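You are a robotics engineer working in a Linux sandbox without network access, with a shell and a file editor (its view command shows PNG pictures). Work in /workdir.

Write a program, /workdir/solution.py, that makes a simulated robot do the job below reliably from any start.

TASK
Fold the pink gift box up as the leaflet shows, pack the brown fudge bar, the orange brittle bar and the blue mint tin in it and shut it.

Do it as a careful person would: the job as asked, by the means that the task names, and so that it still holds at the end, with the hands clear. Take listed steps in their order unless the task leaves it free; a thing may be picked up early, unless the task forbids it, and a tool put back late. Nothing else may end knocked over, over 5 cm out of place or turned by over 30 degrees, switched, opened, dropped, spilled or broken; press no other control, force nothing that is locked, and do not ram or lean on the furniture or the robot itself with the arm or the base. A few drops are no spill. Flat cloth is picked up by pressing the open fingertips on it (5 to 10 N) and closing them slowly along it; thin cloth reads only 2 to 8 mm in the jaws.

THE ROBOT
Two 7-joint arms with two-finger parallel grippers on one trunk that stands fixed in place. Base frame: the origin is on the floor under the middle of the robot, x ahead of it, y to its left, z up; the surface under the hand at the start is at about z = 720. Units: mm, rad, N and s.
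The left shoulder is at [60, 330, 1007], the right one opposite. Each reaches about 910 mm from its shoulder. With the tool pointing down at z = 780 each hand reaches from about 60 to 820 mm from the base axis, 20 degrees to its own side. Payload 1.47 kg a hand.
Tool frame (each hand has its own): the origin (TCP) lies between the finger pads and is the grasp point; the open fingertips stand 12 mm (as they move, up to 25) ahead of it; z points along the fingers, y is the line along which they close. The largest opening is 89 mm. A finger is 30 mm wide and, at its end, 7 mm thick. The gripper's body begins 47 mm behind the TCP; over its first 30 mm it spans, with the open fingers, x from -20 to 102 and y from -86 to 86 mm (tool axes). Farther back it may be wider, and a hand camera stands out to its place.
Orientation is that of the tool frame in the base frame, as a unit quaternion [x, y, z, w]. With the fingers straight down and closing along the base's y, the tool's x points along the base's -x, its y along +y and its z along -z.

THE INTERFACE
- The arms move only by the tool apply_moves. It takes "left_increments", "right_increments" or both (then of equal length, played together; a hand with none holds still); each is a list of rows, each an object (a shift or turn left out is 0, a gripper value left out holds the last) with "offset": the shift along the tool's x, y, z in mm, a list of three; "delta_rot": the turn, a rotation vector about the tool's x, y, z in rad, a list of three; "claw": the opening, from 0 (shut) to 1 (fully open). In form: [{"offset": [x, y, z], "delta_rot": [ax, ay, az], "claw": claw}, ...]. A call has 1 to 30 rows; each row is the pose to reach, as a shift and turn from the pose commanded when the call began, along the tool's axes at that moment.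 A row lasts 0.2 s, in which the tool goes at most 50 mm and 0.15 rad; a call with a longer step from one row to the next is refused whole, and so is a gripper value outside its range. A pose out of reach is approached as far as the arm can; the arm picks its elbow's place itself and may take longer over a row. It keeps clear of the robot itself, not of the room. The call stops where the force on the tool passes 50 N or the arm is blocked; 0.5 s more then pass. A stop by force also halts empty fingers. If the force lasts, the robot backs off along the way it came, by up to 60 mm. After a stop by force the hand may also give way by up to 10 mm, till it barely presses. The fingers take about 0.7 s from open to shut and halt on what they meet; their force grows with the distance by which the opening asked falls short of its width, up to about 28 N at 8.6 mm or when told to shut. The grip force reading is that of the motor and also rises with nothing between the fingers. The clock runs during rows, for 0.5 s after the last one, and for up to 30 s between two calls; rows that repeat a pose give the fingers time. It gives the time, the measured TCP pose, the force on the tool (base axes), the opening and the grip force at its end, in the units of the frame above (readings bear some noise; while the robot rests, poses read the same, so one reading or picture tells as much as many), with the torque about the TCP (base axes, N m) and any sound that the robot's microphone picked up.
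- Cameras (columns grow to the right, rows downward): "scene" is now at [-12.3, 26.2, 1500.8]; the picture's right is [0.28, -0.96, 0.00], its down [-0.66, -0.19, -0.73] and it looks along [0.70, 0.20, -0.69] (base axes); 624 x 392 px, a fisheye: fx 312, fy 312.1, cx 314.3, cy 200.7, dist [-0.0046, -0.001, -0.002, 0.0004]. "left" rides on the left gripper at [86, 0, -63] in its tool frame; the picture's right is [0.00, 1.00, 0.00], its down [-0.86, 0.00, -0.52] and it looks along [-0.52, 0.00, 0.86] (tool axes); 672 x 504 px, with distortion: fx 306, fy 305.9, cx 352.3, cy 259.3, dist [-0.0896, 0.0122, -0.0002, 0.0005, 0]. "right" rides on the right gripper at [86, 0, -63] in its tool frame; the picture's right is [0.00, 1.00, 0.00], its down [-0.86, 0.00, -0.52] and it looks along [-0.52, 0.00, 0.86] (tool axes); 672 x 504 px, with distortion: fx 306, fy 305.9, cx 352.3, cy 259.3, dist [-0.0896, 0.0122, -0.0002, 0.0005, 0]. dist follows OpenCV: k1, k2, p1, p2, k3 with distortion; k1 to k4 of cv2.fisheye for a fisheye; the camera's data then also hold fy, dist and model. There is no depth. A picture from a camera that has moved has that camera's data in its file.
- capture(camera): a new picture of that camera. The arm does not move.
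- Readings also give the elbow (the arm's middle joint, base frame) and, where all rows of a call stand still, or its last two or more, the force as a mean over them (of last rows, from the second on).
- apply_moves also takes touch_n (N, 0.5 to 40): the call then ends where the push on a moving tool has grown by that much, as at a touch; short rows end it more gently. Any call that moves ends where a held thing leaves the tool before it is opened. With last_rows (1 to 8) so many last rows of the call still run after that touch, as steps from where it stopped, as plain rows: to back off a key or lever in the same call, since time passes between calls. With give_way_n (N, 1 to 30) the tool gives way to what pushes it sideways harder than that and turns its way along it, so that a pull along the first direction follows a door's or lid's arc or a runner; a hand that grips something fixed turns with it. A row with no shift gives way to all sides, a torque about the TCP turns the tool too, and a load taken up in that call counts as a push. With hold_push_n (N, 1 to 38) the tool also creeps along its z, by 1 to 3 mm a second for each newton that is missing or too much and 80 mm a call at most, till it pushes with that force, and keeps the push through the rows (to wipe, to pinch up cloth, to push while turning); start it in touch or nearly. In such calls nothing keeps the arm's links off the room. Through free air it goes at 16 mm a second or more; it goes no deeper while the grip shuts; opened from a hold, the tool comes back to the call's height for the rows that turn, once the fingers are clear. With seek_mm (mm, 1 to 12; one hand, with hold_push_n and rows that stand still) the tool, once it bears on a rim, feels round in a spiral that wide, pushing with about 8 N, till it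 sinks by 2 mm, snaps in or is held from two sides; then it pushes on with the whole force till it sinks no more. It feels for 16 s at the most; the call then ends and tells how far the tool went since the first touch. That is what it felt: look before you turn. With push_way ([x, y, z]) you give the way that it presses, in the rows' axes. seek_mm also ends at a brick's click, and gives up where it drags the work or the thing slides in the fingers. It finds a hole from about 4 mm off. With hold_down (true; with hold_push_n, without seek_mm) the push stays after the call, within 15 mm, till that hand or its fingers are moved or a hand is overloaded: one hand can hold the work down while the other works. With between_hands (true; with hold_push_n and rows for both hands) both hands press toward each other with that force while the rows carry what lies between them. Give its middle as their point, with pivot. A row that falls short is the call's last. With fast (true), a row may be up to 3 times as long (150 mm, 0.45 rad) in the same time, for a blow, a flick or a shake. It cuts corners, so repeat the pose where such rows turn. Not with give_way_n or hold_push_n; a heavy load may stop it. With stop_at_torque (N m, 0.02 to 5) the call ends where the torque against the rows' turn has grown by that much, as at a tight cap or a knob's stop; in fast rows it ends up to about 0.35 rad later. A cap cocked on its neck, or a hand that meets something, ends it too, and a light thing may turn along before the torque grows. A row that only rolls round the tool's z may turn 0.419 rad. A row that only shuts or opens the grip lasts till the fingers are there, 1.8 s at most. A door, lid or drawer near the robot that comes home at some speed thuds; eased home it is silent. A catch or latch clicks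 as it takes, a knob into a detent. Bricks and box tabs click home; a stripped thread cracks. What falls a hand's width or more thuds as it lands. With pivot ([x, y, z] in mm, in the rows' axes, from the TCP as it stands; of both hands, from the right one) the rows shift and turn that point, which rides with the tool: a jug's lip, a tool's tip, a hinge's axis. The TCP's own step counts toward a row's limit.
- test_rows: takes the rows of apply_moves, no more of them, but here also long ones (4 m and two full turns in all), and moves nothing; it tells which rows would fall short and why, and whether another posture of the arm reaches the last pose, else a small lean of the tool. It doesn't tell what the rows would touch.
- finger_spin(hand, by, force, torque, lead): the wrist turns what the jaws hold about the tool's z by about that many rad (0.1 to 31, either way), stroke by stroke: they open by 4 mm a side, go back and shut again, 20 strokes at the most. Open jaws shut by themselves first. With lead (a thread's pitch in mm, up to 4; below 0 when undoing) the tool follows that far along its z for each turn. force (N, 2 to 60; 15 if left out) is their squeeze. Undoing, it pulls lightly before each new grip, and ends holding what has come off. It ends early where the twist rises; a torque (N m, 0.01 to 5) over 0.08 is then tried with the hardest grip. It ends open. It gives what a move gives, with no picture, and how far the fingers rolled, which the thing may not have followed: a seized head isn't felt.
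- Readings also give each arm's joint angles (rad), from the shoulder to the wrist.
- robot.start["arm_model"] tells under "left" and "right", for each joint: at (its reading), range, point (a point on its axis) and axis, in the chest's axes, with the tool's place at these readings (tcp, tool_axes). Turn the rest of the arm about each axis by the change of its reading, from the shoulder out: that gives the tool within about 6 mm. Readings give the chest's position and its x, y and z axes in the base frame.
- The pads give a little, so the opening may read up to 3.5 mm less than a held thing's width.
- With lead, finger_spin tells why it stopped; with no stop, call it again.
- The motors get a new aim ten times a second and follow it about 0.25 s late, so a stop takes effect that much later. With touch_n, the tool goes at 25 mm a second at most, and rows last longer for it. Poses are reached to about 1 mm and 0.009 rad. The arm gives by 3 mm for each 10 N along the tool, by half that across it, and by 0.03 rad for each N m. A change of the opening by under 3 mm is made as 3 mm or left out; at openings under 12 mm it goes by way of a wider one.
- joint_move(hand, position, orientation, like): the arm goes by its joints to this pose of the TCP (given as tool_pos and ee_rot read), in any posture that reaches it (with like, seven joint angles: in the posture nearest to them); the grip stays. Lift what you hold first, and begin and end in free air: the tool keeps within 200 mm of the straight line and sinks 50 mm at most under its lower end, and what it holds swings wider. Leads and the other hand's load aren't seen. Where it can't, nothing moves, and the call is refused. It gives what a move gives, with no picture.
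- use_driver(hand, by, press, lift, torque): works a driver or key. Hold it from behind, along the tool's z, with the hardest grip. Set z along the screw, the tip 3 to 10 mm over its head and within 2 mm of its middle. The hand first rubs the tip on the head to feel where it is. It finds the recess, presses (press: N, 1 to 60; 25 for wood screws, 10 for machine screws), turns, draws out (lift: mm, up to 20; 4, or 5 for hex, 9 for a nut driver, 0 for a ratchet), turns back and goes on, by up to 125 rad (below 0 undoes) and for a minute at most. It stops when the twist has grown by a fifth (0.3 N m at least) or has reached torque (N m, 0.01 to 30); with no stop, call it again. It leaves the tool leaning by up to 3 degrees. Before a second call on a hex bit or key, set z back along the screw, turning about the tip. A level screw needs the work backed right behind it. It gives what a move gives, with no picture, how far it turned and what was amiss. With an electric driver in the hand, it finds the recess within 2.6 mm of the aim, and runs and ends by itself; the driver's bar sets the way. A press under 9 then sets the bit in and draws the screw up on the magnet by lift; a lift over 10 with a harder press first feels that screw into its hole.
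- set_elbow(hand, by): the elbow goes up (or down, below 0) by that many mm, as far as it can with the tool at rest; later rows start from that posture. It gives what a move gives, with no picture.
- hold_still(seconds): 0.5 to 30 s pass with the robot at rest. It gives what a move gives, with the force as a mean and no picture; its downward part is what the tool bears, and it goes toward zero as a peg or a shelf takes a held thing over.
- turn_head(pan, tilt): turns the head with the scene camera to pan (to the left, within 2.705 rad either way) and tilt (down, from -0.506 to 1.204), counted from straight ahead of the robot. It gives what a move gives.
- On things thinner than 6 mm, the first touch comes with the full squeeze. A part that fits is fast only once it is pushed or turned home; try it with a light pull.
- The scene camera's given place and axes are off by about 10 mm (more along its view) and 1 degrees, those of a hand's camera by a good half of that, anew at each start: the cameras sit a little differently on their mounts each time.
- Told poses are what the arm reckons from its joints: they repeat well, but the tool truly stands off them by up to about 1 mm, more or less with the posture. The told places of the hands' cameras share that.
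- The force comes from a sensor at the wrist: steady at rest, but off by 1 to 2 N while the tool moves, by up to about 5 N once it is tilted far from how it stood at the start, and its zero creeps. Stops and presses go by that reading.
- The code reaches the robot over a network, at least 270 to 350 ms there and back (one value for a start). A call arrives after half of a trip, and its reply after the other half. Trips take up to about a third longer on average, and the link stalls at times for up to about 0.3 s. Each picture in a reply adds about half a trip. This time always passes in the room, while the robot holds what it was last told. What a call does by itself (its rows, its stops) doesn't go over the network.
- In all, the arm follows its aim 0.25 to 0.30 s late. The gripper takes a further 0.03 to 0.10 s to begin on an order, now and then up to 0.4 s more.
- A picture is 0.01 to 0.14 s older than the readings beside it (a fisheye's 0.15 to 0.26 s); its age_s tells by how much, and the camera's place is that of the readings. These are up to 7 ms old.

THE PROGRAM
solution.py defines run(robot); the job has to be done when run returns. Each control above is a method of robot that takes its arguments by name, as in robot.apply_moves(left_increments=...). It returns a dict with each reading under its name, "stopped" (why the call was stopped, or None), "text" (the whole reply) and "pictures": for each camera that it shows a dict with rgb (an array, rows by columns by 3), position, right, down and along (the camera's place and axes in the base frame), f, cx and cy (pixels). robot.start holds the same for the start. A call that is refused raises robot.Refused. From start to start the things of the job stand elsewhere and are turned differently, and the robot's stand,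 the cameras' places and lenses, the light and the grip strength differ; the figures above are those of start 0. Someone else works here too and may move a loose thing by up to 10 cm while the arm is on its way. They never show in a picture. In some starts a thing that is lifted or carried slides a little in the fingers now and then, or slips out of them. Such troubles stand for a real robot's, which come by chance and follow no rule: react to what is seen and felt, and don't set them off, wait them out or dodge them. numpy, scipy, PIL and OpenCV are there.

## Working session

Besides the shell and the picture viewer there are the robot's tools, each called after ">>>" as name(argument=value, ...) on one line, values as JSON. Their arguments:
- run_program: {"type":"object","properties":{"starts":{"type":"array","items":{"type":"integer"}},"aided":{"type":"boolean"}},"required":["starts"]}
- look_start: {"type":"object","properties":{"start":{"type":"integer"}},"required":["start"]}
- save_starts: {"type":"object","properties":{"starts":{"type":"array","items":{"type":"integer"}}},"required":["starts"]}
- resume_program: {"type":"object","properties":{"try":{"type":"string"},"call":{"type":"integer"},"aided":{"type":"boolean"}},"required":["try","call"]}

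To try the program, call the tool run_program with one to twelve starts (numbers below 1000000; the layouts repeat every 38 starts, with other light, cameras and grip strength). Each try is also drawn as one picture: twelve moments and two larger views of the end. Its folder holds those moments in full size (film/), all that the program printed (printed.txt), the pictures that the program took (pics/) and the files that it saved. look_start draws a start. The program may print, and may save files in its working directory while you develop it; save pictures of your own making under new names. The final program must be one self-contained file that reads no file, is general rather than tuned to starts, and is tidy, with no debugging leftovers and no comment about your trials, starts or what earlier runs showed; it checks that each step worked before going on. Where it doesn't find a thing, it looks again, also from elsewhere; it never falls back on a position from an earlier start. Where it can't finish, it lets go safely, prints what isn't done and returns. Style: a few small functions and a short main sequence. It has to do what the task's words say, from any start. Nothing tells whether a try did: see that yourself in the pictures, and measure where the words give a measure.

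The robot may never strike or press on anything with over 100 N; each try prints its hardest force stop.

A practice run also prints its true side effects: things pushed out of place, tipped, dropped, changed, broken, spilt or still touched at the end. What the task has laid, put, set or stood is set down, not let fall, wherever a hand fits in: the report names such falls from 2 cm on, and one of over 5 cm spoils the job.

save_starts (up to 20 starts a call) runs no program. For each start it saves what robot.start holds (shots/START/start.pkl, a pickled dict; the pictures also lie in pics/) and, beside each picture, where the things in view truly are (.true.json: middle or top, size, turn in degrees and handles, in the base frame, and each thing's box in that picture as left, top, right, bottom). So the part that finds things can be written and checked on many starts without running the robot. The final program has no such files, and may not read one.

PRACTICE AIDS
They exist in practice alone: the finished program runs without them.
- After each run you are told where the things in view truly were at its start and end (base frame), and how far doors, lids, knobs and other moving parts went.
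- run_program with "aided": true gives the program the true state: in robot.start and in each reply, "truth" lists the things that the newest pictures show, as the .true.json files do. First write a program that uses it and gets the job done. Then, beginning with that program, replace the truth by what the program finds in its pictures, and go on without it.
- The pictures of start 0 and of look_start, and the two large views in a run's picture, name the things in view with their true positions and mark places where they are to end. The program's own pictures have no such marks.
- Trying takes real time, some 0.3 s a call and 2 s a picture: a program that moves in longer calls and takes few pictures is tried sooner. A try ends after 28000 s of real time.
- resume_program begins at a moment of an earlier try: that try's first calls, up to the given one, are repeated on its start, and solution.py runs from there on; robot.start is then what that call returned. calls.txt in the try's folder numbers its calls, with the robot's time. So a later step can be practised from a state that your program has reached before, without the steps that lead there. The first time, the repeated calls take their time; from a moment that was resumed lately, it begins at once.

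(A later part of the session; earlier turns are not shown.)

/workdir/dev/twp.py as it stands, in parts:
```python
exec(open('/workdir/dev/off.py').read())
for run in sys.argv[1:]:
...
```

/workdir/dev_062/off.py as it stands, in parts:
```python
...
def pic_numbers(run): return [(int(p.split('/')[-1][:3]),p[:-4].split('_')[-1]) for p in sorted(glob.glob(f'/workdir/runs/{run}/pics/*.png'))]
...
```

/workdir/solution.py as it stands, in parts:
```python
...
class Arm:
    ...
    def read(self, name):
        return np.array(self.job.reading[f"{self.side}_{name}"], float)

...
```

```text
truly, at the start (base frame, mm): pink gift box middle [536.0, -222.0, 721.0], turned 102.0 degrees; brown fudge bar middle [444.0, -30.0, 728.0], turned 102.0 degrees; pink gift box inside top [534.0, -222.0, 723.0], turned 102.0 degrees; orange brittle bar middle [338.0, -106.0, 728.0], turned -96.0 degrees; blue mint tin middle [850.0, -127.0, 728.0], turned -87.0 degrees; pink gift box lid flap middle [327.0, -268.0, 721.0], turned to 0.0 degrees (shut 90.0, open 0.0); pink gift box lid middle [392.0, -254.0, 721.0], turned to 0.0 degrees (shut 90.0, open 0.0); pink gift box right lid wing middle [370.0, -165.0, 721.0], turned to 0.0 degrees (shut 90.0, open 0.0); pink gift box back wall middle [461.0, -238.0, 721.0], turned to 0.0 degrees (shut 90.0, open 0.0); pink gift box left lid wing middle [409.0, -343.0, 721.0], turned to 0.0 degrees (shut 90.0, open 0.0); pink gift box right back ear middle [440.0, -140.0, 721.0], turned to 0.0 degrees (shut 90.0, open 0.0); pink gift box right side middle [514.0, -123.0, 721.0], turned to -0.0 degrees (shut 90.0, open 0.0); pink gift box right front ear middle [590.0, -107.0, 721.0], turned to -0.0 degrees (shut 90.0, open 0.0); pink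 gift box left back ear middle [484.0, -337.0, 721.0], turned to 0.0 degrees (shut 90.0, open 0.0); pink gift box left side middle [557.0, -321.0, 721.0], turned to -0.0 degrees (shut 90.0, open 0.0); pink gift box front wall middle [610.0, -206.0, 721.0], turned to -0.0 degrees (shut 90.0, open 0.0)
truly, at the end (base frame, mm): pink gift box inside top [537.0, -27.0, 723.0], turned 179.0 degrees; pink gift box back wall middle [536.0, -83.0, 741.0], turned to 86.8 degrees (shut 90.0, open 0.0); pink gift box right lid wing middle [460.0, -29.0, 746.0], turned to 93.5 degrees (shut 90.0, open 0.0); pink gift box lid middle [537.0, -33.0, 760.0], turned to 93.7 degrees (shut 90.0, open 0.0); pink gift box right side middle [455.0, -24.0, 741.0], turned to 90.9 degrees (shut 90.0, open 0.0); pink gift box wall top middle [537.0, 28.0, 761.0], turned to 80.8 degrees (shut 90.0, open 0.0); pink gift box front wall middle [538.0, 31.0, 741.0], turned to 89.3 degrees (shut 90.0, open 0.0); pink gift box inner wall middle [537.0, 24.0, 742.0], turned to 98.0 degrees (shut 90.0, open 0.0); pink gift box lid flap middle [537.0, 20.0, 744.0], turned to 85.6 degrees (shut 90.0, open 0.0)
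truly, parts that move: pink gift box lid flap turns from 90 (shut) to 0 (open) degrees: 0 at the start, 0 to 114.5 on the way, 85.6 at the end; pink gift box lid turns from 90 (shut) to 0 (open) degrees: 0 at the start, 0 to 93.7 on the way, 93.7 at the end; pink gift box right lid wing turns from 90 (shut) to 0 (open) degrees: 0 at the start, 0 to 158.1 on the way, 93.5 at the end; pink gift box back wall turns from 90 (shut) to 0 (open) degrees: 0 at the start, -0.3 to 91 on the way, 86.8 at the end; pink gift box left lid wing turns from 90 (shut) to 0 (open) degrees: 0 at the start, 0 to 168.6 on the way, 99.5 at the end; pink gift box right back ear turns from 90 (shut) to 0 (open) degrees: 0 at the start, -73 to 153.3 on the way, 89.3 at the end; pink gift box right side turns from 90 (shut) to 0 (open) degrees: -0 at the start, -0 to 158.7 on the way, 90.9 at the end; pink gift box right front ear turns from 90 (shut) to 0 (open) degrees: -0 at the start, -73 to 153.2 on the way, 89.5 at the end
Trying again to lay the blank ready: the fudge bar was not gripped
The box is folded, packed and shut.

start 135: the program ran to its end; ended at 1043 s after 483 calls; force stops 0; side effects: none; picture: runs/067_start135/film.png
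truly, at the start (base frame, mm): pink gift box middle [594.0, -158.0, 722.0], turned -115.0 degrees; brown fudge bar middle [262.0, 70.0, 728.0], turned 83.0 degrees; pink gift box inside top [596.0, -159.0, 724.0], turned -115.0 degrees; orange brittle bar middle [290.0, -163.0, 728.0], turned 80.0 degrees; blue mint tin middle [630.0, -381.0, 728.0], turned 168.0 degrees; pink gift box right front ear middle [481.0, -217.0, 722.0], turned to 0.1 degrees (shut 90.0, open 0.0); pink gift box inner wall middle [484.0, -106.0, 722.0], turned to 0.0 degrees (shut 90.0, open 0.0); pink gift box wall top middle [504.0, -116.0, 722.0], turned to 0.0 degrees (shut 90.0, open 0.0); pink gift box front wall middle [525.0, -126.0, 722.0], turned to -0.0 degrees (shut 90.0, open 0.0); pink gift box right side middle [551.0, -250.0, 722.0], turned to 0.0 degrees (shut 90.0, open 0.0); pink gift box left front ear middle [567.0, -34.0, 722.0], turned to -0.0 degrees (shut 90.0, open 0.0); pink gift box left side middle [637.0, -67.0, 723.0], turned to -0.0 degrees (shut 90.0, open 0.0); pink gift box right back ear middle [619.0, -282.0, 722.0], turned to -0.0 degrees (shut 90.0, open 0.0); pink gift box back wall middle [663.0, -191.0, 722.0], turned to 0.1 degrees (shut 90.0, open 0.0); pink gift box left back ear middle [705.0, -100.0, 723.0], turned to -0.0 degrees (shut 90.0, open 0.0)
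truly, at the end (base frame, mm): pink gift box inside top [536.0, -25.0, 723.0], turned -178.0 degrees; pink gift box back wall middle [538.0, -81.0, 741.0], turned to 86.7 degrees (shut 90.0, open 0.0); pink gift box right lid wing middle [460.0, -31.0, 747.0], turned to 92.9 degrees (shut 90.0, open 0.0); pink gift box right side middle [455.0, -27.0, 741.0], turned to 90.9 degrees (shut 90.0, open 0.0); pink gift box wall top middle [534.0, 30.0, 761.0], turned to 80.8 degrees (shut 90.0, open 0.0); pink gift box lid middle [536.0, -31.0, 761.0], turned to 92.8 degrees (shut 90.0, open 0.0); pink gift box front wall middle [534.0, 33.0, 741.0], turned to 89.3 degrees (shut 90.0, open 0.0); pink gift box lid flap middle [534.0, 22.0, 746.0], turned to 86.3 degrees (shut 90.0, open 0.0); pink gift box inner wall middle [534.0, 26.0, 742.0], turned to 98.0 degrees (shut 90.0, open 0.0)
truly, parts that move: pink gift box right front ear turns from 90 (shut) to 0 (open) degrees: 0.1 at the start, -73.6 to 155.7 on the way, 89.5 at the end; pink gift box inner wall turns from 90 (shut) to 0 (open) degrees: 0 at the start, 0 to 108 on the way, 98 at the end; pink gift box wall top turns from 90 (shut) to 0 (open) degrees: 0 at the start, 0 to 98.6 on the way, 80.8 at the end; pink gift box front wall turns from 90 (shut) to 0 (open) degrees: -0 at the start, -0 to 90.8 on the way, 89.3 at the end; pink gift box right side turns from 90 (shut) to 0 (open) degrees: 0 at the start, 0 to 158.9 on the way, 90.9 at the end; pink gift box left front ear turns from 90 (shut) to 0 (open) degrees: -0 at the start, -77 to 154.3 on the way, 89.5 at the end; pink gift box left side turns from 90 (shut) to 0 (open) degrees: -0 at the start, -0 to 160 on the way, 90.8 at the end; pink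 gift box right back ear turns from 90 (shut) to 0 (open) degrees: -0 at the start, -73.5 to 156 on the way, 89.3 at the end
The box is folded, packed and shut.

start 136: the program ran to its end; ended at 1170 s after 546 calls; force stops 0; side effects: none; picture: runs/067_start136/film.png
truly, at the start (base frame, mm): pink gift box middle [618.0, -228.0, 721.0], turned -36.0 degrees; brown fudge bar middle [482.0, 109.0, 728.0], turned -54.0 degrees; pink gift box inside top [619.0, -227.0, 723.0], turned -36.0 degrees; orange brittle bar middle [417.0, -52.0, 728.0], turned 126.0 degrees; blue mint tin middle [768.0, -396.0, 728.0], turned -120.0 degrees; pink gift box inner wall middle [547.0, -326.0, 721.0], turned to 0.0 degrees (shut 90.0, open 0.0); pink gift box wall top middle [560.0, -308.0, 721.0], turned to -0.0 degrees (shut 90.0, open 0.0); pink gift box left front ear middle [491.0, -231.0, 721.0], turned to -0.0 degrees (shut 90.0, open 0.0); pink gift box front wall middle [574.0, -290.0, 721.0], turned to -0.0 degrees (shut 90.0, open 0.0); pink gift box left side middle [536.0, -168.0, 721.0], turned to -0.0 degrees (shut 90.0, open 0.0); pink gift box right front ear middle [655.0, -350.0, 721.0], turned to -0.0 degrees (shut 90.0, open 0.0); pink gift box left back ear middle [581.0, -108.0, 721.0], turned to 0.0 degrees (shut 90.0, open 0.0); pink gift box right side middle [700.0, -287.0, 721.0], turned to -0.0 degrees (shut 90.0, open 0.0); pink gift box left lid wing middle [633.0, -53.0, 721.0], turned to 0.0 degrees (shut 90.0, open 0.0); pink gift box back wall middle [663.0, -166.0, 721.0], turned to 0.0 degrees (shut 90.0, open 0.0)
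truly, at the end (base frame, mm): pink gift box inside top [538.0, -1.0, 723.0], turned 0.0 degrees; pink gift box wall top middle [538.0, -57.0, 761.0], turned to 80.8 degrees (shut 90.0, open 0.0); pink gift box front wall middle [538.0, -60.0, 741.0], turned to 89.3 degrees (shut 90.0, open 0.0); pink gift box back wall middle [538.0, 55.0, 741.0], turned to 86.7 degrees (shut 90.0, open 0.0); pink gift box lid flap middle [538.0, -48.0, 746.0], turned to 86.3 degrees (shut 90.0, open 0.0); pink gift box inner wall middle [538.0, -53.0, 742.0], turned to 98.0 degrees (shut 90.0, open 0.0); pink gift box left lid wing middle [462.0, 2.0, 747.0], turned to 93.7 degrees (shut 90.0, open 0.0); pink gift box left side middle [457.0, -3.0, 741.0], turned to 90.9 degrees (shut 90.0, open 0.0); pink gift box lid middle [538.0, 4.0, 761.0], turned to 92.9 degrees (shut 90.0, open 0.0)
truly, parts that move: pink gift box inner wall turns from 90 (shut) to 0 (open) degrees: 0 at the start, -0.2 to 109.1 on the way, 98 at the end; pink gift box wall top turns from 90 (shut) to 0 (open) degrees: -0 at the start, -0 to 98.6 on the way, 80.8 at the end; pink gift box left front ear turns from 90 (shut) to 0 (open) degrees: -0 at the start, -73.1 to 154.7 on the way, 89.5 at the end; pink gift box front wall turns from 90 (shut) to 0 (open) degrees: -0 at the start, -0 to 90.8 on the way, 89.3 at the end; pink gift box left side turns from 90 (shut) to 0 (open) degrees: -0 at the start, -0 to 158.7 on the way, 90.9 at the end; pink gift box right front ear turns from 90 (shut) to 0 (open) degrees: -0 at the start, -77.5 to 153.7 on the way, 89.5 at the end; pink gift box left back ear turns from 90 (shut) to 0 (open) degrees: 0 at the start, -73 to 154 on the way, 89.3 at the end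; pink gift box right side turns from 90 (shut) to 0 (open) degrees: -0 at the start, -0 to 160.1 on the way, 90.7 at the end
The box is folded, packed and shut.

start 137: the program ran to its end; ended at 1132 s after 519 calls; force stops 0; side effects: none; picture: runs/067_start137/film.png
truly, at the start (base frame, mm): pink gift box middle [507.0, -195.0, 721.0], turned -45.0 degrees; brown fudge bar middle [425.0, 52.0, 728.0], turned -169.0 degrees; pink gift box inside top [508.0, -193.0, 723.0], turned -45.0 degrees; orange brittle bar middle [296.0, -8.0, 728.0], turned 98.0 degrees; blue mint tin middle [695.0, -443.0, 728.0], turned -31.0 degrees; pink gift box inner wall middle [420.0, -281.0, 721.0], turned to 0.0 degrees (shut 90.0, open 0.0); pink gift box wall top middle [436.0, -265.0, 721.0], turned to -0.0 degrees (shut 90.0, open 0.0); pink gift box front wall middle [453.0, -248.0, 721.0], turned to -0.0 degrees (shut 90.0, open 0.0); pink gift box left front ear middle [380.0, -178.0, 721.0], turned to -0.0 degrees (shut 90.0, open 0.0); pink gift box left lid wing middle [548.0, -24.0, 721.0], turned to 0.0 degrees (shut 90.0, open 0.0); pink gift box right front ear middle [523.0, -321.0, 721.0], turned to -0.0 degrees (shut 90.0, open 0.0); pink gift box left back ear middle [489.0, -70.0, 721.0], turned to 0.0 degrees (shut 90.0, open 0.0); pink gift box left side middle [435.0, -123.0, 721.0], turned to -0.0 degrees (shut 90.0, open 0.0); pink gift box lid flap middle [658.0, -43.0, 721.0], turned to 0.0 degrees (shut 90.0, open 0.0); pink gift box lid middle [611.0, -91.0, 721.0], turned to 0.0 degrees (shut 90.0, open 0.0); pink gift box right side middle [578.0, -266.0, 721.0], turned to -0.0 degrees (shut 90.0, open 0.0)
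truly, at the end (base frame, mm): pink gift box inside top [524.0, -5.0, 723.0], turned -2.0 degrees; pink gift box wall top middle [522.0, -60.0, 761.0], turned to 80.8 degrees (shut 90.0, open 0.0); pink gift box front wall middle [522.0, -63.0, 741.0], turned to 89.3 degrees (shut 90.0, open 0.0); pink gift box lid flap middle [522.0, -52.0, 746.0], turned to 86.2 degrees (shut 90.0, open 0.0); pink gift box inner wall middle [522.0, -56.0, 742.0], turned to 98.0 degrees (shut 90.0, open 0.0); pink gift box back wall middle [525.0, 51.0, 741.0], turned to 86.7 degrees (shut 90.0, open 0.0); pink gift box left lid wing middle [447.0, 1.0, 747.0], turned to 93.0 degrees (shut 90.0, open 0.0); pink gift box left side middle [442.0, -4.0, 741.0], turned to 90.8 degrees (shut 90.0, open 0.0); pink gift box lid middle [524.0, 1.0, 761.0], turned to 93.0 degrees (shut 90.0, open 0.0)
truly, parts that move: pink gift box inner wall turns from 90 (shut) to 0 (open) degrees: 0 at the start, 0 to 108.4 on the way, 98 at the end; pink gift box wall top turns from 90 (shut) to 0 (open) degrees: -0 at the start, -0 to 98.7 on the way, 80.8 at the end; pink gift box front wall turns from 90 (shut) to 0 (open) degrees: -0 at the start, -0 to 90.8 on the way, 89.3 at the end; pink gift box left front ear turns from 90 (shut) to 0 (open) degrees: -0 at the start, -74.5 to 152 on the way, 89.5 at the end; pink gift box left lid wing turns from 90 (shut) to 0 (open) degrees: 0 at the start, 0 to 157.4 on the way, 93 at the end; pink gift box right front ear turns from 90 (shut) to 0 (open) degrees: -0 at the start, -76.8 to 154.4 on the way, 89.5 at the end; pink gift box left back ear turns from 90 (shut) to 0 (open) degrees: 0 at the start, -74.5 to 153.7 on the way, 89.3 at the end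; pink gift box left side turns from 90 (shut) to 0 (open) degrees: -0 at the start, -0 to 159.2 on the way, 90.8 at the end
The box is folded, packed and shut.

start 139: the program ran to its end; ended at 1145 s after 538 calls; force stops 0; side effects: none; picture: runs/067_start139/film.png
truly, at the start (base frame, mm): pink gift box middle [506.0, -73.0, 721.0], turned 39.0 degrees; brown fudge bar middle [315.0, -75.0, 728.0], turned -168.0 degrees; pink gift box inside top [505.0, -71.0, 723.0], turned 39.0 degrees; orange brittle bar middle [456.0, -262.0, 728.0], turned -98.0 degrees; blue mint tin middle [830.0, -199.0, 728.0], turned -49.0 degrees; pink gift box right back ear middle [537.0, 50.0, 721.0], turned to 0.0 degrees (shut 90.0, open 0.0); pink gift box right side middle [584.0, -9.0, 721.0], turned to -0.0 degrees (shut 90.0, open 0.0); pink gift box right lid wing middle [482.0, 101.0, 721.0], turned to 0.0 degrees (shut 90.0, open 0.0); pink gift box left side middle [427.0, -136.0, 721.0], turned to -0.0 degrees (shut 90.0, open 0.0); pink gift box right front ear middle [633.0, -69.0, 721.0], turned to -0.0 degrees (shut 90.0, open 0.0); pink gift box back wall middle [458.0, -13.0, 721.0], turned to 0.0 degrees (shut 90.0, open 0.0); pink gift box left front ear middle [476.0, -196.0, 721.0], turned to -0.0 degrees (shut 90.0, open 0.0); pink gift box left back ear middle [380.0, -77.0, 721.0], turned to 0.0 degrees (shut 90.0, open 0.0); pink gift box lid middle [413.0, 42.0, 721.0], turned to 0.0 degrees (shut 90.0, open 0.0); pink gift box front wall middle [554.0, -132.0, 721.0], turned to -0.0 degrees (shut 90.0, open 0.0); pink gift box wall top middle [568.0, -150.0, 721.0], turned to -0.0 degrees (shut 90.0, open 0.0)
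truly, at the end (base frame, mm): pink gift box wall top middle [544.0, -47.0, 761.0], turned to 80.8 degrees (shut 90.0, open 0.0); pink gift box back wall middle [544.0, 65.0, 741.0], turned to 86.7 degrees (shut 90.0, open 0.0); pink gift box left lid wing middle [468.0, 12.0, 747.0], turned to 93.8 degrees (shut 90.0, open 0.0); pink gift box front wall middle [544.0, -50.0, 741.0], turned to 89.3 degrees (shut 90.0, open 0.0); pink gift box lid flap middle [544.0, -38.0, 747.0], turned to 86.5 degrees (shut 90.0, open 0.0); pink gift box inner wall middle [544.0, -43.0, 742.0], turned to 98.0 degrees (shut 90.0, open 0.0); pink gift box left side middle [463.0, 7.0, 741.0], turned to 90.8 degrees (shut 90.0, open 0.0); pink gift box lid middle [544.0, 14.0, 761.0], turned to 92.6 degrees (shut 90.0, open 0.0)
truly, parts that move: pink gift box right back ear turns from 90 (shut) to 0 (open) degrees: 0 at the start, -77 to 151.7 on the way, 89.3 at the end; pink gift box right side turns from 90 (shut) to 0 (open) degrees: -0 at the start, -0 to 160 on the way, 90.6 at the end; pink gift box right lid wing turns from 90 (shut) to 0 (open) degrees: 0 at the start, 0 to 167.8 on the way, 98.9 at the end; pink gift box left side turns from 90 (shut) to 0 (open) degrees: -0 at the start, -0 to 159.1 on the way, 90.8 at the end; pink gift box right front ear turns from 90 (shut) to 0 (open) degrees: -0 at the start, -77 to 153.8 on the way, 89.5 at the end; pink gift box back wall turns from 90 (shut) to 0 (open) degrees: 0 at the start, -0.3 to 91 on the way, 86.7 at the end; pink gift box left front ear turns from 90 (shut) to 0 (open) degrees: -0 at the start, -74.4 to 155.7 on the way, 89.5 at the end; pink gift box left back ear turns from 90 (shut) to 0 (open)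 degrees: 0 at the start, -74.3 to 155.4 on the way, 89.3 at the end
The box is folded, packed and shut.

start 140: the program ran to its end; ended at 1116 s after 507 calls; force stops 0; side effects: none; picture: runs/067_start140/film.png
truly, at the start (base frame, mm): pink gift box middle [537.0, -226.0, 721.0], turned -89.0 degrees; brown fudge bar middle [451.0, 111.0, 728.0], turned 57.0 degrees; pink gift box inside top [538.0, -226.0, 723.0], turned -89.0 degrees; orange brittle bar middle [390.0, -347.0, 728.0], turned -56.0 degrees; blue mint tin middle [735.0, -403.0, 728.0], turned -77.0 degrees; pink gift box right front ear middle [460.0, -328.0, 721.0], turned to -0.0 degrees (shut 90.0, open 0.0); pink gift box right side middle [538.0, -328.0, 721.0], turned to -0.0 degrees (shut 90.0, open 0.0); pink gift box left front ear middle [458.0, -126.0, 721.0], turned to -0.0 degrees (shut 90.0, open 0.0); pink gift box right back ear middle [613.0, -326.0, 721.0], turned to 0.0 degrees (shut 90.0, open 0.0); pink gift box wall top middle [437.0, -228.0, 721.0], turned to -0.0 degrees (shut 90.0, open 0.0); pink gift box inner wall middle [415.0, -228.0, 721.0], turned to 0.0 degrees (shut 90.0, open 0.0); pink gift box front wall middle [460.0, -227.0, 721.0], turned to -0.0 degrees (shut 90.0, open 0.0); pink gift box left side middle [535.0, -125.0, 721.0], turned to -0.0 degrees (shut 90.0, open 0.0); pink gift box right lid wing middle [687.0, -315.0, 721.0], turned to 0.0 degrees (shut 90.0, open 0.0); pink gift box left back ear middle [611.0, -125.0, 721.0], turned to 0.0 degrees (shut 90.0, open 0.0); pink gift box back wall middle [613.0, -225.0, 721.0], turned to 0.0 degrees (shut 90.0, open 0.0)
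truly, at the end (base frame, mm): pink gift box inside top [548.0, -26.0, 723.0], turned -179.0 degrees; pink gift box back wall middle [549.0, -82.0, 741.0], turned to 86.7 degrees (shut 90.0, open 0.0); pink gift box right lid wing middle [472.0, -30.0, 747.0], turned to 92.9 degrees (shut 90.0, open 0.0); pink gift box right side middle [467.0, -26.0, 741.0], turned to 90.8 degrees (shut 90.0, open 0.0); pink gift box lid middle [548.0, -32.0, 761.0], turned to 92.5 degrees (shut 90.0, open 0.0); pink gift box wall top middle [547.0, 29.0, 761.0], turned to 80.8 degrees (shut 90.0, open 0.0); pink gift box front wall middle [547.0, 32.0, 741.0], turned to 89.3 degrees (shut 90.0, open 0.0); pink gift box lid flap middle [547.0, 21.0, 747.0], turned to 86.6 degrees (shut 90.0, open 0.0); pink gift box inner wall middle [547.0, 25.0, 742.0], turned to 98.0 degrees (shut 90.0, open 0.0)
truly, parts that move: pink gift box right front ear turns from 90 (shut) to 0 (open) degrees: -0 at the start, -73.9 to 153.3 on the way, 89.5 at the end; pink gift box right side turns from 90 (shut) to 0 (open) degrees: -0 at the start, -0 to 159 on the way, 90.8 at the end; pink gift box left front ear turns from 90 (shut) to 0 (open) degrees: -0 at the start, -77.2 to 152.7 on the way, 89.5 at the end; pink gift box right back ear turns from 90 (shut) to 0 (open) degrees: 0 at the start, -73.9 to 154.9 on the way, 89.3 at the end; pink gift box wall top turns from 90 (shut) to 0 (open) degrees: -0 at the start, -0 to 98.5 on the way, 80.8 at the end; pink gift box inner wall turns from 90 (shut) to 0 (open) degrees: 0 at the start, 0 to 109 on the way, 98 at the end; pink gift box front wall turns from 90 (shut) to 0 (open) degrees: -0 at the start, -0 to 90.8 on the way, 89.3 at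 the end; pink gift box left side turns from 90 (shut) to 0 (open) degrees: -0 at the start, -0 to 160 on the way, 90.7 at the end
The box is folded, packed and shut.

start 142: the program ran to its end; ended at 1055 s after 496 calls; force stops 0; side effects: none; picture: runs/067_start142/film.png
truly, at the start (base frame, mm): pink gift box middle [530.0, -164.0, 721.0], turned -29.0 degrees; brown fudge bar middle [285.0, -105.0, 728.0], turned 62.0 degrees; pink gift box inside top [531.0, -163.0, 723.0], turned -29.0 degrees; orange brittle bar middle [345.0, -356.0, 728.0], turned -106.0 degrees; blue mint tin middle [668.0, -275.0, 728.0], turned 89.0 degrees; pink gift box inner wall middle [470.0, -270.0, 721.0], turned to 0.0 degrees (shut 90.0, open 0.0); pink gift box left front ear middle [404.0, -182.0, 721.0], turned to -0.0 degrees (shut 90.0, open 0.0); pink gift box wall top middle [482.0, -251.0, 721.0], turned to -0.0 degrees (shut 90.0, open 0.0); pink gift box left back ear middle [479.0, -49.0, 721.0], turned to 0.0 degrees (shut 90.0, open 0.0); pink gift box left lid wing middle [524.0, 11.0, 721.0], turned to 0.0 degrees (shut 90.0, open 0.0); pink gift box front wall middle [493.0, -231.0, 721.0], turned to -0.0 degrees (shut 90.0, open 0.0); pink gift box left side middle [442.0, -115.0, 721.0], turned to -0.0 degrees (shut 90.0, open 0.0); pink gift box back wall middle [568.0, -98.0, 721.0], turned to 0.0 degrees (shut 90.0, open 0.0); pink gift box lid middle [603.0, -36.0, 721.0], turned to 0.0 degrees (shut 90.0, open 0.0); pink gift box right front ear middle [580.0, -281.0, 721.0], turned to -0.0 degrees (shut 90.0, open 0.0); pink gift box lid flap middle [635.0, 22.0, 721.0], turned to 0.0 degrees (shut 90.0, open 0.0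)
truly, at the end (base frame, mm): pink gift box inside top [540.0, -30.0, 723.0], turned 4.0 degrees; pink gift box wall top middle [544.0, -85.0, 761.0], turned to 80.8 degrees (shut 90.0, open 0.0); pink gift box front wall middle [544.0, -88.0, 741.0], turned to 89.3 degrees (shut 90.0, open 0.0); pink gift box lid flap middle [543.0, -77.0, 746.0], turned to 86.2 degrees (shut 90.0, open 0.0); pink gift box inner wall middle [544.0, -81.0, 742.0], turned to 98.0 degrees (shut 90.0, open 0.0); pink gift box left lid wing middle [463.0, -33.0, 747.0], turned to 92.5 degrees (shut 90.0, open 0.0); pink gift box left side middle [459.0, -38.0, 741.0], turned to 90.8 degrees (shut 90.0, open 0.0); pink gift box lid middle [539.0, -25.0, 761.0], turned to 92.9 degrees (shut 90.0, open 0.0); pink gift box back wall middle [535.0, 26.0, 741.0], turned to 86.7 degrees (shut 90.0, open 0.0)
truly, parts that move: pink gift box inner wall turns from 90 (shut) to 0 (open) degrees: 0 at the start, -0.2 to 108.6 on the way, 98 at the end; pink gift box left front ear turns from 90 (shut) to 0 (open) degrees: -0 at the start, -73.1 to 154 on the way, 89.5 at the end; pink gift box wall top turns from 90 (shut) to 0 (open) degrees: -0 at the start, -0 to 98.6 on the way, 80.8 at the end; pink gift box left back ear turns from 90 (shut) to 0 (open) degrees: 0 at the start, -73.1 to 153.2 on the way, 89.3 at the end; pink gift box left lid wing turns from 90 (shut) to 0 (open) degrees: 0 at the start, 0 to 156.5 on the way, 92.5 at the end; pink gift box front wall turns from 90 (shut) to 0 (open) degrees: -0 at the start, -0 to 90.8 on the way, 89.3 at the end; pink gift box left side turns from 90 (shut) to 0 (open) degrees: -0 at the start, -0 to 158.7 on the way, 90.8 at the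 end; pink gift box back wall turns from 90 (shut) to 0 (open) degrees: 0 at the start, -0.3 to 91 on the way, 86.7 at the end
Trying again to pack the brittle bar: stopped (right hand): the held thing left the tool; the commanded pose is now the measured one
The box is folded, packed and shut.

start 144: the program ran to its end; ended at 1296 s after 603 calls; force stops 0; side effects: none; picture: runs/067_start144/film.png
truly, at the start (base frame, mm): pink gift box middle [518.0, -189.0, 721.0], turned 93.0 degrees; brown fudge bar middle [374.0, -1.0, 728.0], turned 174.0 degrees; pink gift box inside top [516.0, -189.0, 723.0], turned 93.0 degrees; orange brittle bar middle [376.0, 84.0, 728.0], turned -26.0 degrees; blue mint tin middle [848.0, -133.0, 728.0], turned -86.0 degrees; pink gift box left side middle [524.0, -290.0, 721.0], turned to -0.0 degrees (shut 90.0, open 0.0); pink gift box left back ear middle [448.0, -294.0, 721.0], turned to 0.0 degrees (shut 90.0, open 0.0); pink gift box left front ear middle [601.0, -286.0, 721.0], turned to -0.0 degrees (shut 90.0, open 0.0); pink gift box left lid wing middle [374.0, -289.0, 721.0], turned to 0.0 degrees (shut 90.0, open 0.0); pink gift box right side middle [512.0, -88.0, 721.0], turned to -0.0 degrees (shut 90.0, open 0.0); pink gift box right front ear middle [589.0, -84.0, 721.0], turned to -0.0 degrees (shut 90.0, open 0.0); pink gift box back wall middle [442.0, -194.0, 721.0], turned to 0.0 degrees (shut 90.0, open 0.0); pink gift box right back ear middle [437.0, -93.0, 721.0], turned to 0.0 degrees (shut 90.0, open 0.0); pink gift box front wall middle [594.0, -185.0, 721.0], turned to -0.0 degrees (shut 90.0, open 0.0); pink gift box lid middle [371.0, -198.0, 721.0], turned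 to 0.0 degrees (shut 90.0, open 0.0); pink gift box wall top middle [617.0, -184.0, 721.0], turned to -0.0 degrees (shut 90.0, open 0.0)
truly, at the end (base frame, mm): pink gift box inside top [539.0, -28.0, 723.0], turned -180.0 degrees; pink gift box back wall middle [539.0, -84.0, 741.0], turned to 86.8 degrees (shut 90.0, open 0.0); pink gift box right lid wing middle [463.0, -31.0, 746.0], turned to 92.9 degrees (shut 90.0, open 0.0); pink gift box right side middle [458.0, -27.0, 741.0], turned to 90.9 degrees (shut 90.0, open 0.0); pink gift box lid middle [539.0, -34.0, 760.0], turned to 93.3 degrees (shut 90.0, open 0.0); pink gift box wall top middle [539.0, 27.0, 761.0], turned to 80.8 degrees (shut 90.0, open 0.0); pink gift box front wall middle [539.0, 30.0, 741.0], turned to 89.3 degrees (shut 90.0, open 0.0); pink gift box inner wall middle [539.0, 23.0, 742.0], turned to 98.0 degrees (shut 90.0, open 0.0); pink gift box lid flap middle [539.0, 19.0, 745.0], turned to 85.9 degrees (shut 90.0, open 0.0)
truly, parts that move: pink gift box left side turns from 90 (shut) to 0 (open) degrees: -0 at the start, -0 to 159.9 on the way, 90.9 at the end; pink gift box left back ear turns from 90 (shut) to 0 (open) degrees: 0 at the start, -76.7 to 153.6 on the way, 89.3 at the end; pink gift box left front ear turns from 90 (shut) to 0 (open) degrees: -0 at the start, -76.8 to 153.3 on the way, 89.5 at the end; pink gift box left lid wing turns from 90 (shut) to 0 (open) degrees: 0 at the start, 0 to 167.9 on the way, 99.2 at the end; pink gift box right side turns from 90 (shut) to 0 (open) degrees: -0 at the start, -0 to 159.2 on the way, 90.9 at the end; pink gift box right front ear turns from 90 (shut) to 0 (open) degrees: -0 at the start, -74.6 to 155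 on the way, 89.5 at the end; pink gift box back wall turns from 90 (shut) to 0 (open) degrees: 0 at the start, -0.4 to 90.9 on the way, 86.8 at the end; pink gift box right back ear turns from 90 (shut) to 0 (open) degrees: 0 at the start, -74.6 to 153.6 on the way, 89.3 at the end
The box is folded, packed and shut.

start 149: the program ran to its end; ended at 1293 s after 595 calls; force stops 0; side effects: none; picture: runs/067_start149/film.png
truly, at the start (base frame, mm): pink gift box middle [562.0, -52.0, 721.0], turned 108.0 degrees; brown fudge bar middle [335.0, -3.0, 728.0], turned 72.0 degrees; pink gift box inside top [560.0, -52.0, 723.0], turned 108.0 degrees; orange brittle bar middle [291.0, -133.0, 728.0], turned -175.0 degrees; blue mint tin middle [754.0, -129.0, 728.0], turned 100.0 degrees; pink gift box right back ear middle [459.0, 21.0, 721.0], turned to 0.0 degrees (shut 90.0, open 0.0); pink gift box right side middle [531.0, 45.0, 721.0], turned to 0.0 degrees (shut 90.0, open 0.0); pink gift box right lid wing middle [391.0, -10.0, 721.0], turned to 0.0 degrees (shut 90.0, open 0.0); pink gift box right front ear middle [605.0, 68.0, 721.0], turned to -0.0 degrees (shut 90.0, open 0.0); pink gift box back wall middle [489.0, -75.0, 721.0], turned to 0.0 degrees (shut 90.0, open 0.0); pink gift box lid middle [421.0, -96.0, 721.0], turned to 0.0 degrees (shut 90.0, open 0.0); pink gift box left lid wing middle [446.0, -184.0, 721.0], turned to 0.0 degrees (shut 90.0, open 0.0); pink gift box left back ear middle [520.0, -171.0, 721.0], turned to 0.0 degrees (shut 90.0, open 0.0); pink gift box front wall middle [634.0, -29.0, 721.0], turned to -0.0 degrees (shut 90.0, open 0.0); pink gift box lid flap middle [358.0, -116.0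, 721.0], turned to 0.0 degrees (shut 90.0, open 0.0); pink gift box wall top middle [656.0, -22.0, 721.0], turned to -0.0 degrees (shut 90.0, open 0.0)
truly, at the end (base frame, mm): pink gift box inside top [557.0, -30.0, 723.0], turned 176.0 degrees; pink gift box back wall middle [553.0, -86.0, 741.0], turned to 86.7 degrees (shut 90.0, open 0.0); pink gift box right lid wing middle [480.0, -28.0, 747.0], turned to 92.9 degrees (shut 90.0, open 0.0); pink gift box right side middle [476.0, -23.0, 741.0], turned to 90.8 degrees (shut 90.0, open 0.0); pink gift box lid middle [556.0, -36.0, 761.0], turned to 92.9 degrees (shut 90.0, open 0.0); pink gift box wall top middle [561.0, 25.0, 761.0], turned to 80.8 degrees (shut 90.0, open 0.0); pink gift box front wall middle [561.0, 28.0, 741.0], turned to 89.3 degrees (shut 90.0, open 0.0); pink gift box lid flap middle [560.0, 17.0, 746.0], turned to 86.3 degrees (shut 90.0, open 0.0); pink gift box inner wall middle [560.0, 21.0, 742.0], turned to 98.0 degrees (shut 90.0, open 0.0)
truly, parts that move: pink gift box right back ear turns from 90 (shut) to 0 (open) degrees: 0 at the start, -73.4 to 153.3 on the way, 89.3 at the end; pink gift box right side turns from 90 (shut) to 0 (open) degrees: 0 at the start, 0 to 158.8 on the way, 90.8 at the end; pink gift box right lid wing turns from 90 (shut) to 0 (open) degrees: 0 at the start, 0 to 157.2 on the way, 92.9 at the end; pink gift box right front ear turns from 90 (shut) to 0 (open) degrees: -0 at the start, -73.5 to 153.9 on the way, 89.5 at the end; pink gift box back wall turns from 90 (shut) to 0 (open) degrees: 0 at the start, -0.4 to 91 on the way, 86.7 at the end; pink gift box lid turns from 90 (shut) to 0 (open) degrees: 0 at the start, 0 to 92.9 on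 the way, 92.9 at the end; pink gift box left lid wing turns from 90 (shut) to 0 (open) degrees: 0 at the start, 0 to 168.2 on the way, 99.3 at the end; pink gift box left back ear turns from 90 (shut) to 0 (open) degrees: 0 at the start, -77.3 to 153.7 on the way, 89.3 at the end
Trying again to lay the blank ready: stopped (left hand): the held thing left the tool; the commanded pose is now the measured one
Trying again to lay the blank ready: the fudge bar slipped out
Trying again to lay the blank ready: the brittle bar was not gripped
Trying again to pack the fudge bar: the fudge bar slipped out
The box is folded, packed and shut.
```

```bash
cd /workdir
cmp solution.py runs/067_start149/solution.py && echo "solution.py unchanged"
echo "tries with a slip: $(grep -l -E 'slipped out|left the tool' runs/06[67]_*/printed.txt | wc -l)"
echo "tries with a missed pick: $(grep -l -E 'not gripped|not under the hand' runs/06[67]_*/printed.txt | wc -l)"
python3 - <<'E'
exec(open('/workdir/dev/off.py').read())
ims=[]
for run in sorted(p.split('/')[-1] for p in glob.glob('/workdir/runs/067_start*')):
    N=pic_numbers(run); trio=N[-7:-4]; fore=N[-4][1]
    n=[k for k,c in trio if c==fore][0]
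    im=cv2.imread(glob.glob(f'/workdir/runs/{run}/pics/{n:03d}_{fore}.png')[0])[100:330,200:500].copy()
    cv2.putText(im,run[4:],(4,18),0,0.6,(0,255,255),2); ims.append(im)
cv2.imwrite('/workdir/pics/inside067.png',np.vstack([np.hstack(ims[i:i+4]) for i in range(0,12,4)]))
E
```

```text
solution.py unchanged
tries with a slip: 5
tries with a missed pick: 4
```

View /workdir/pics/inside067.png

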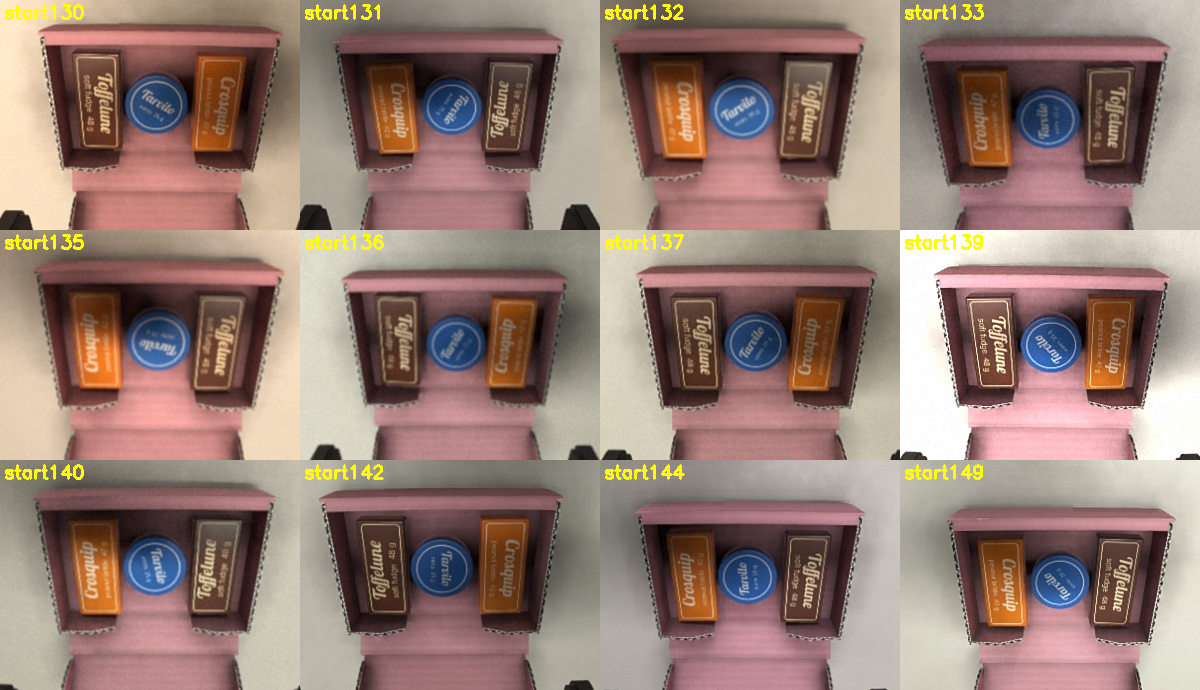

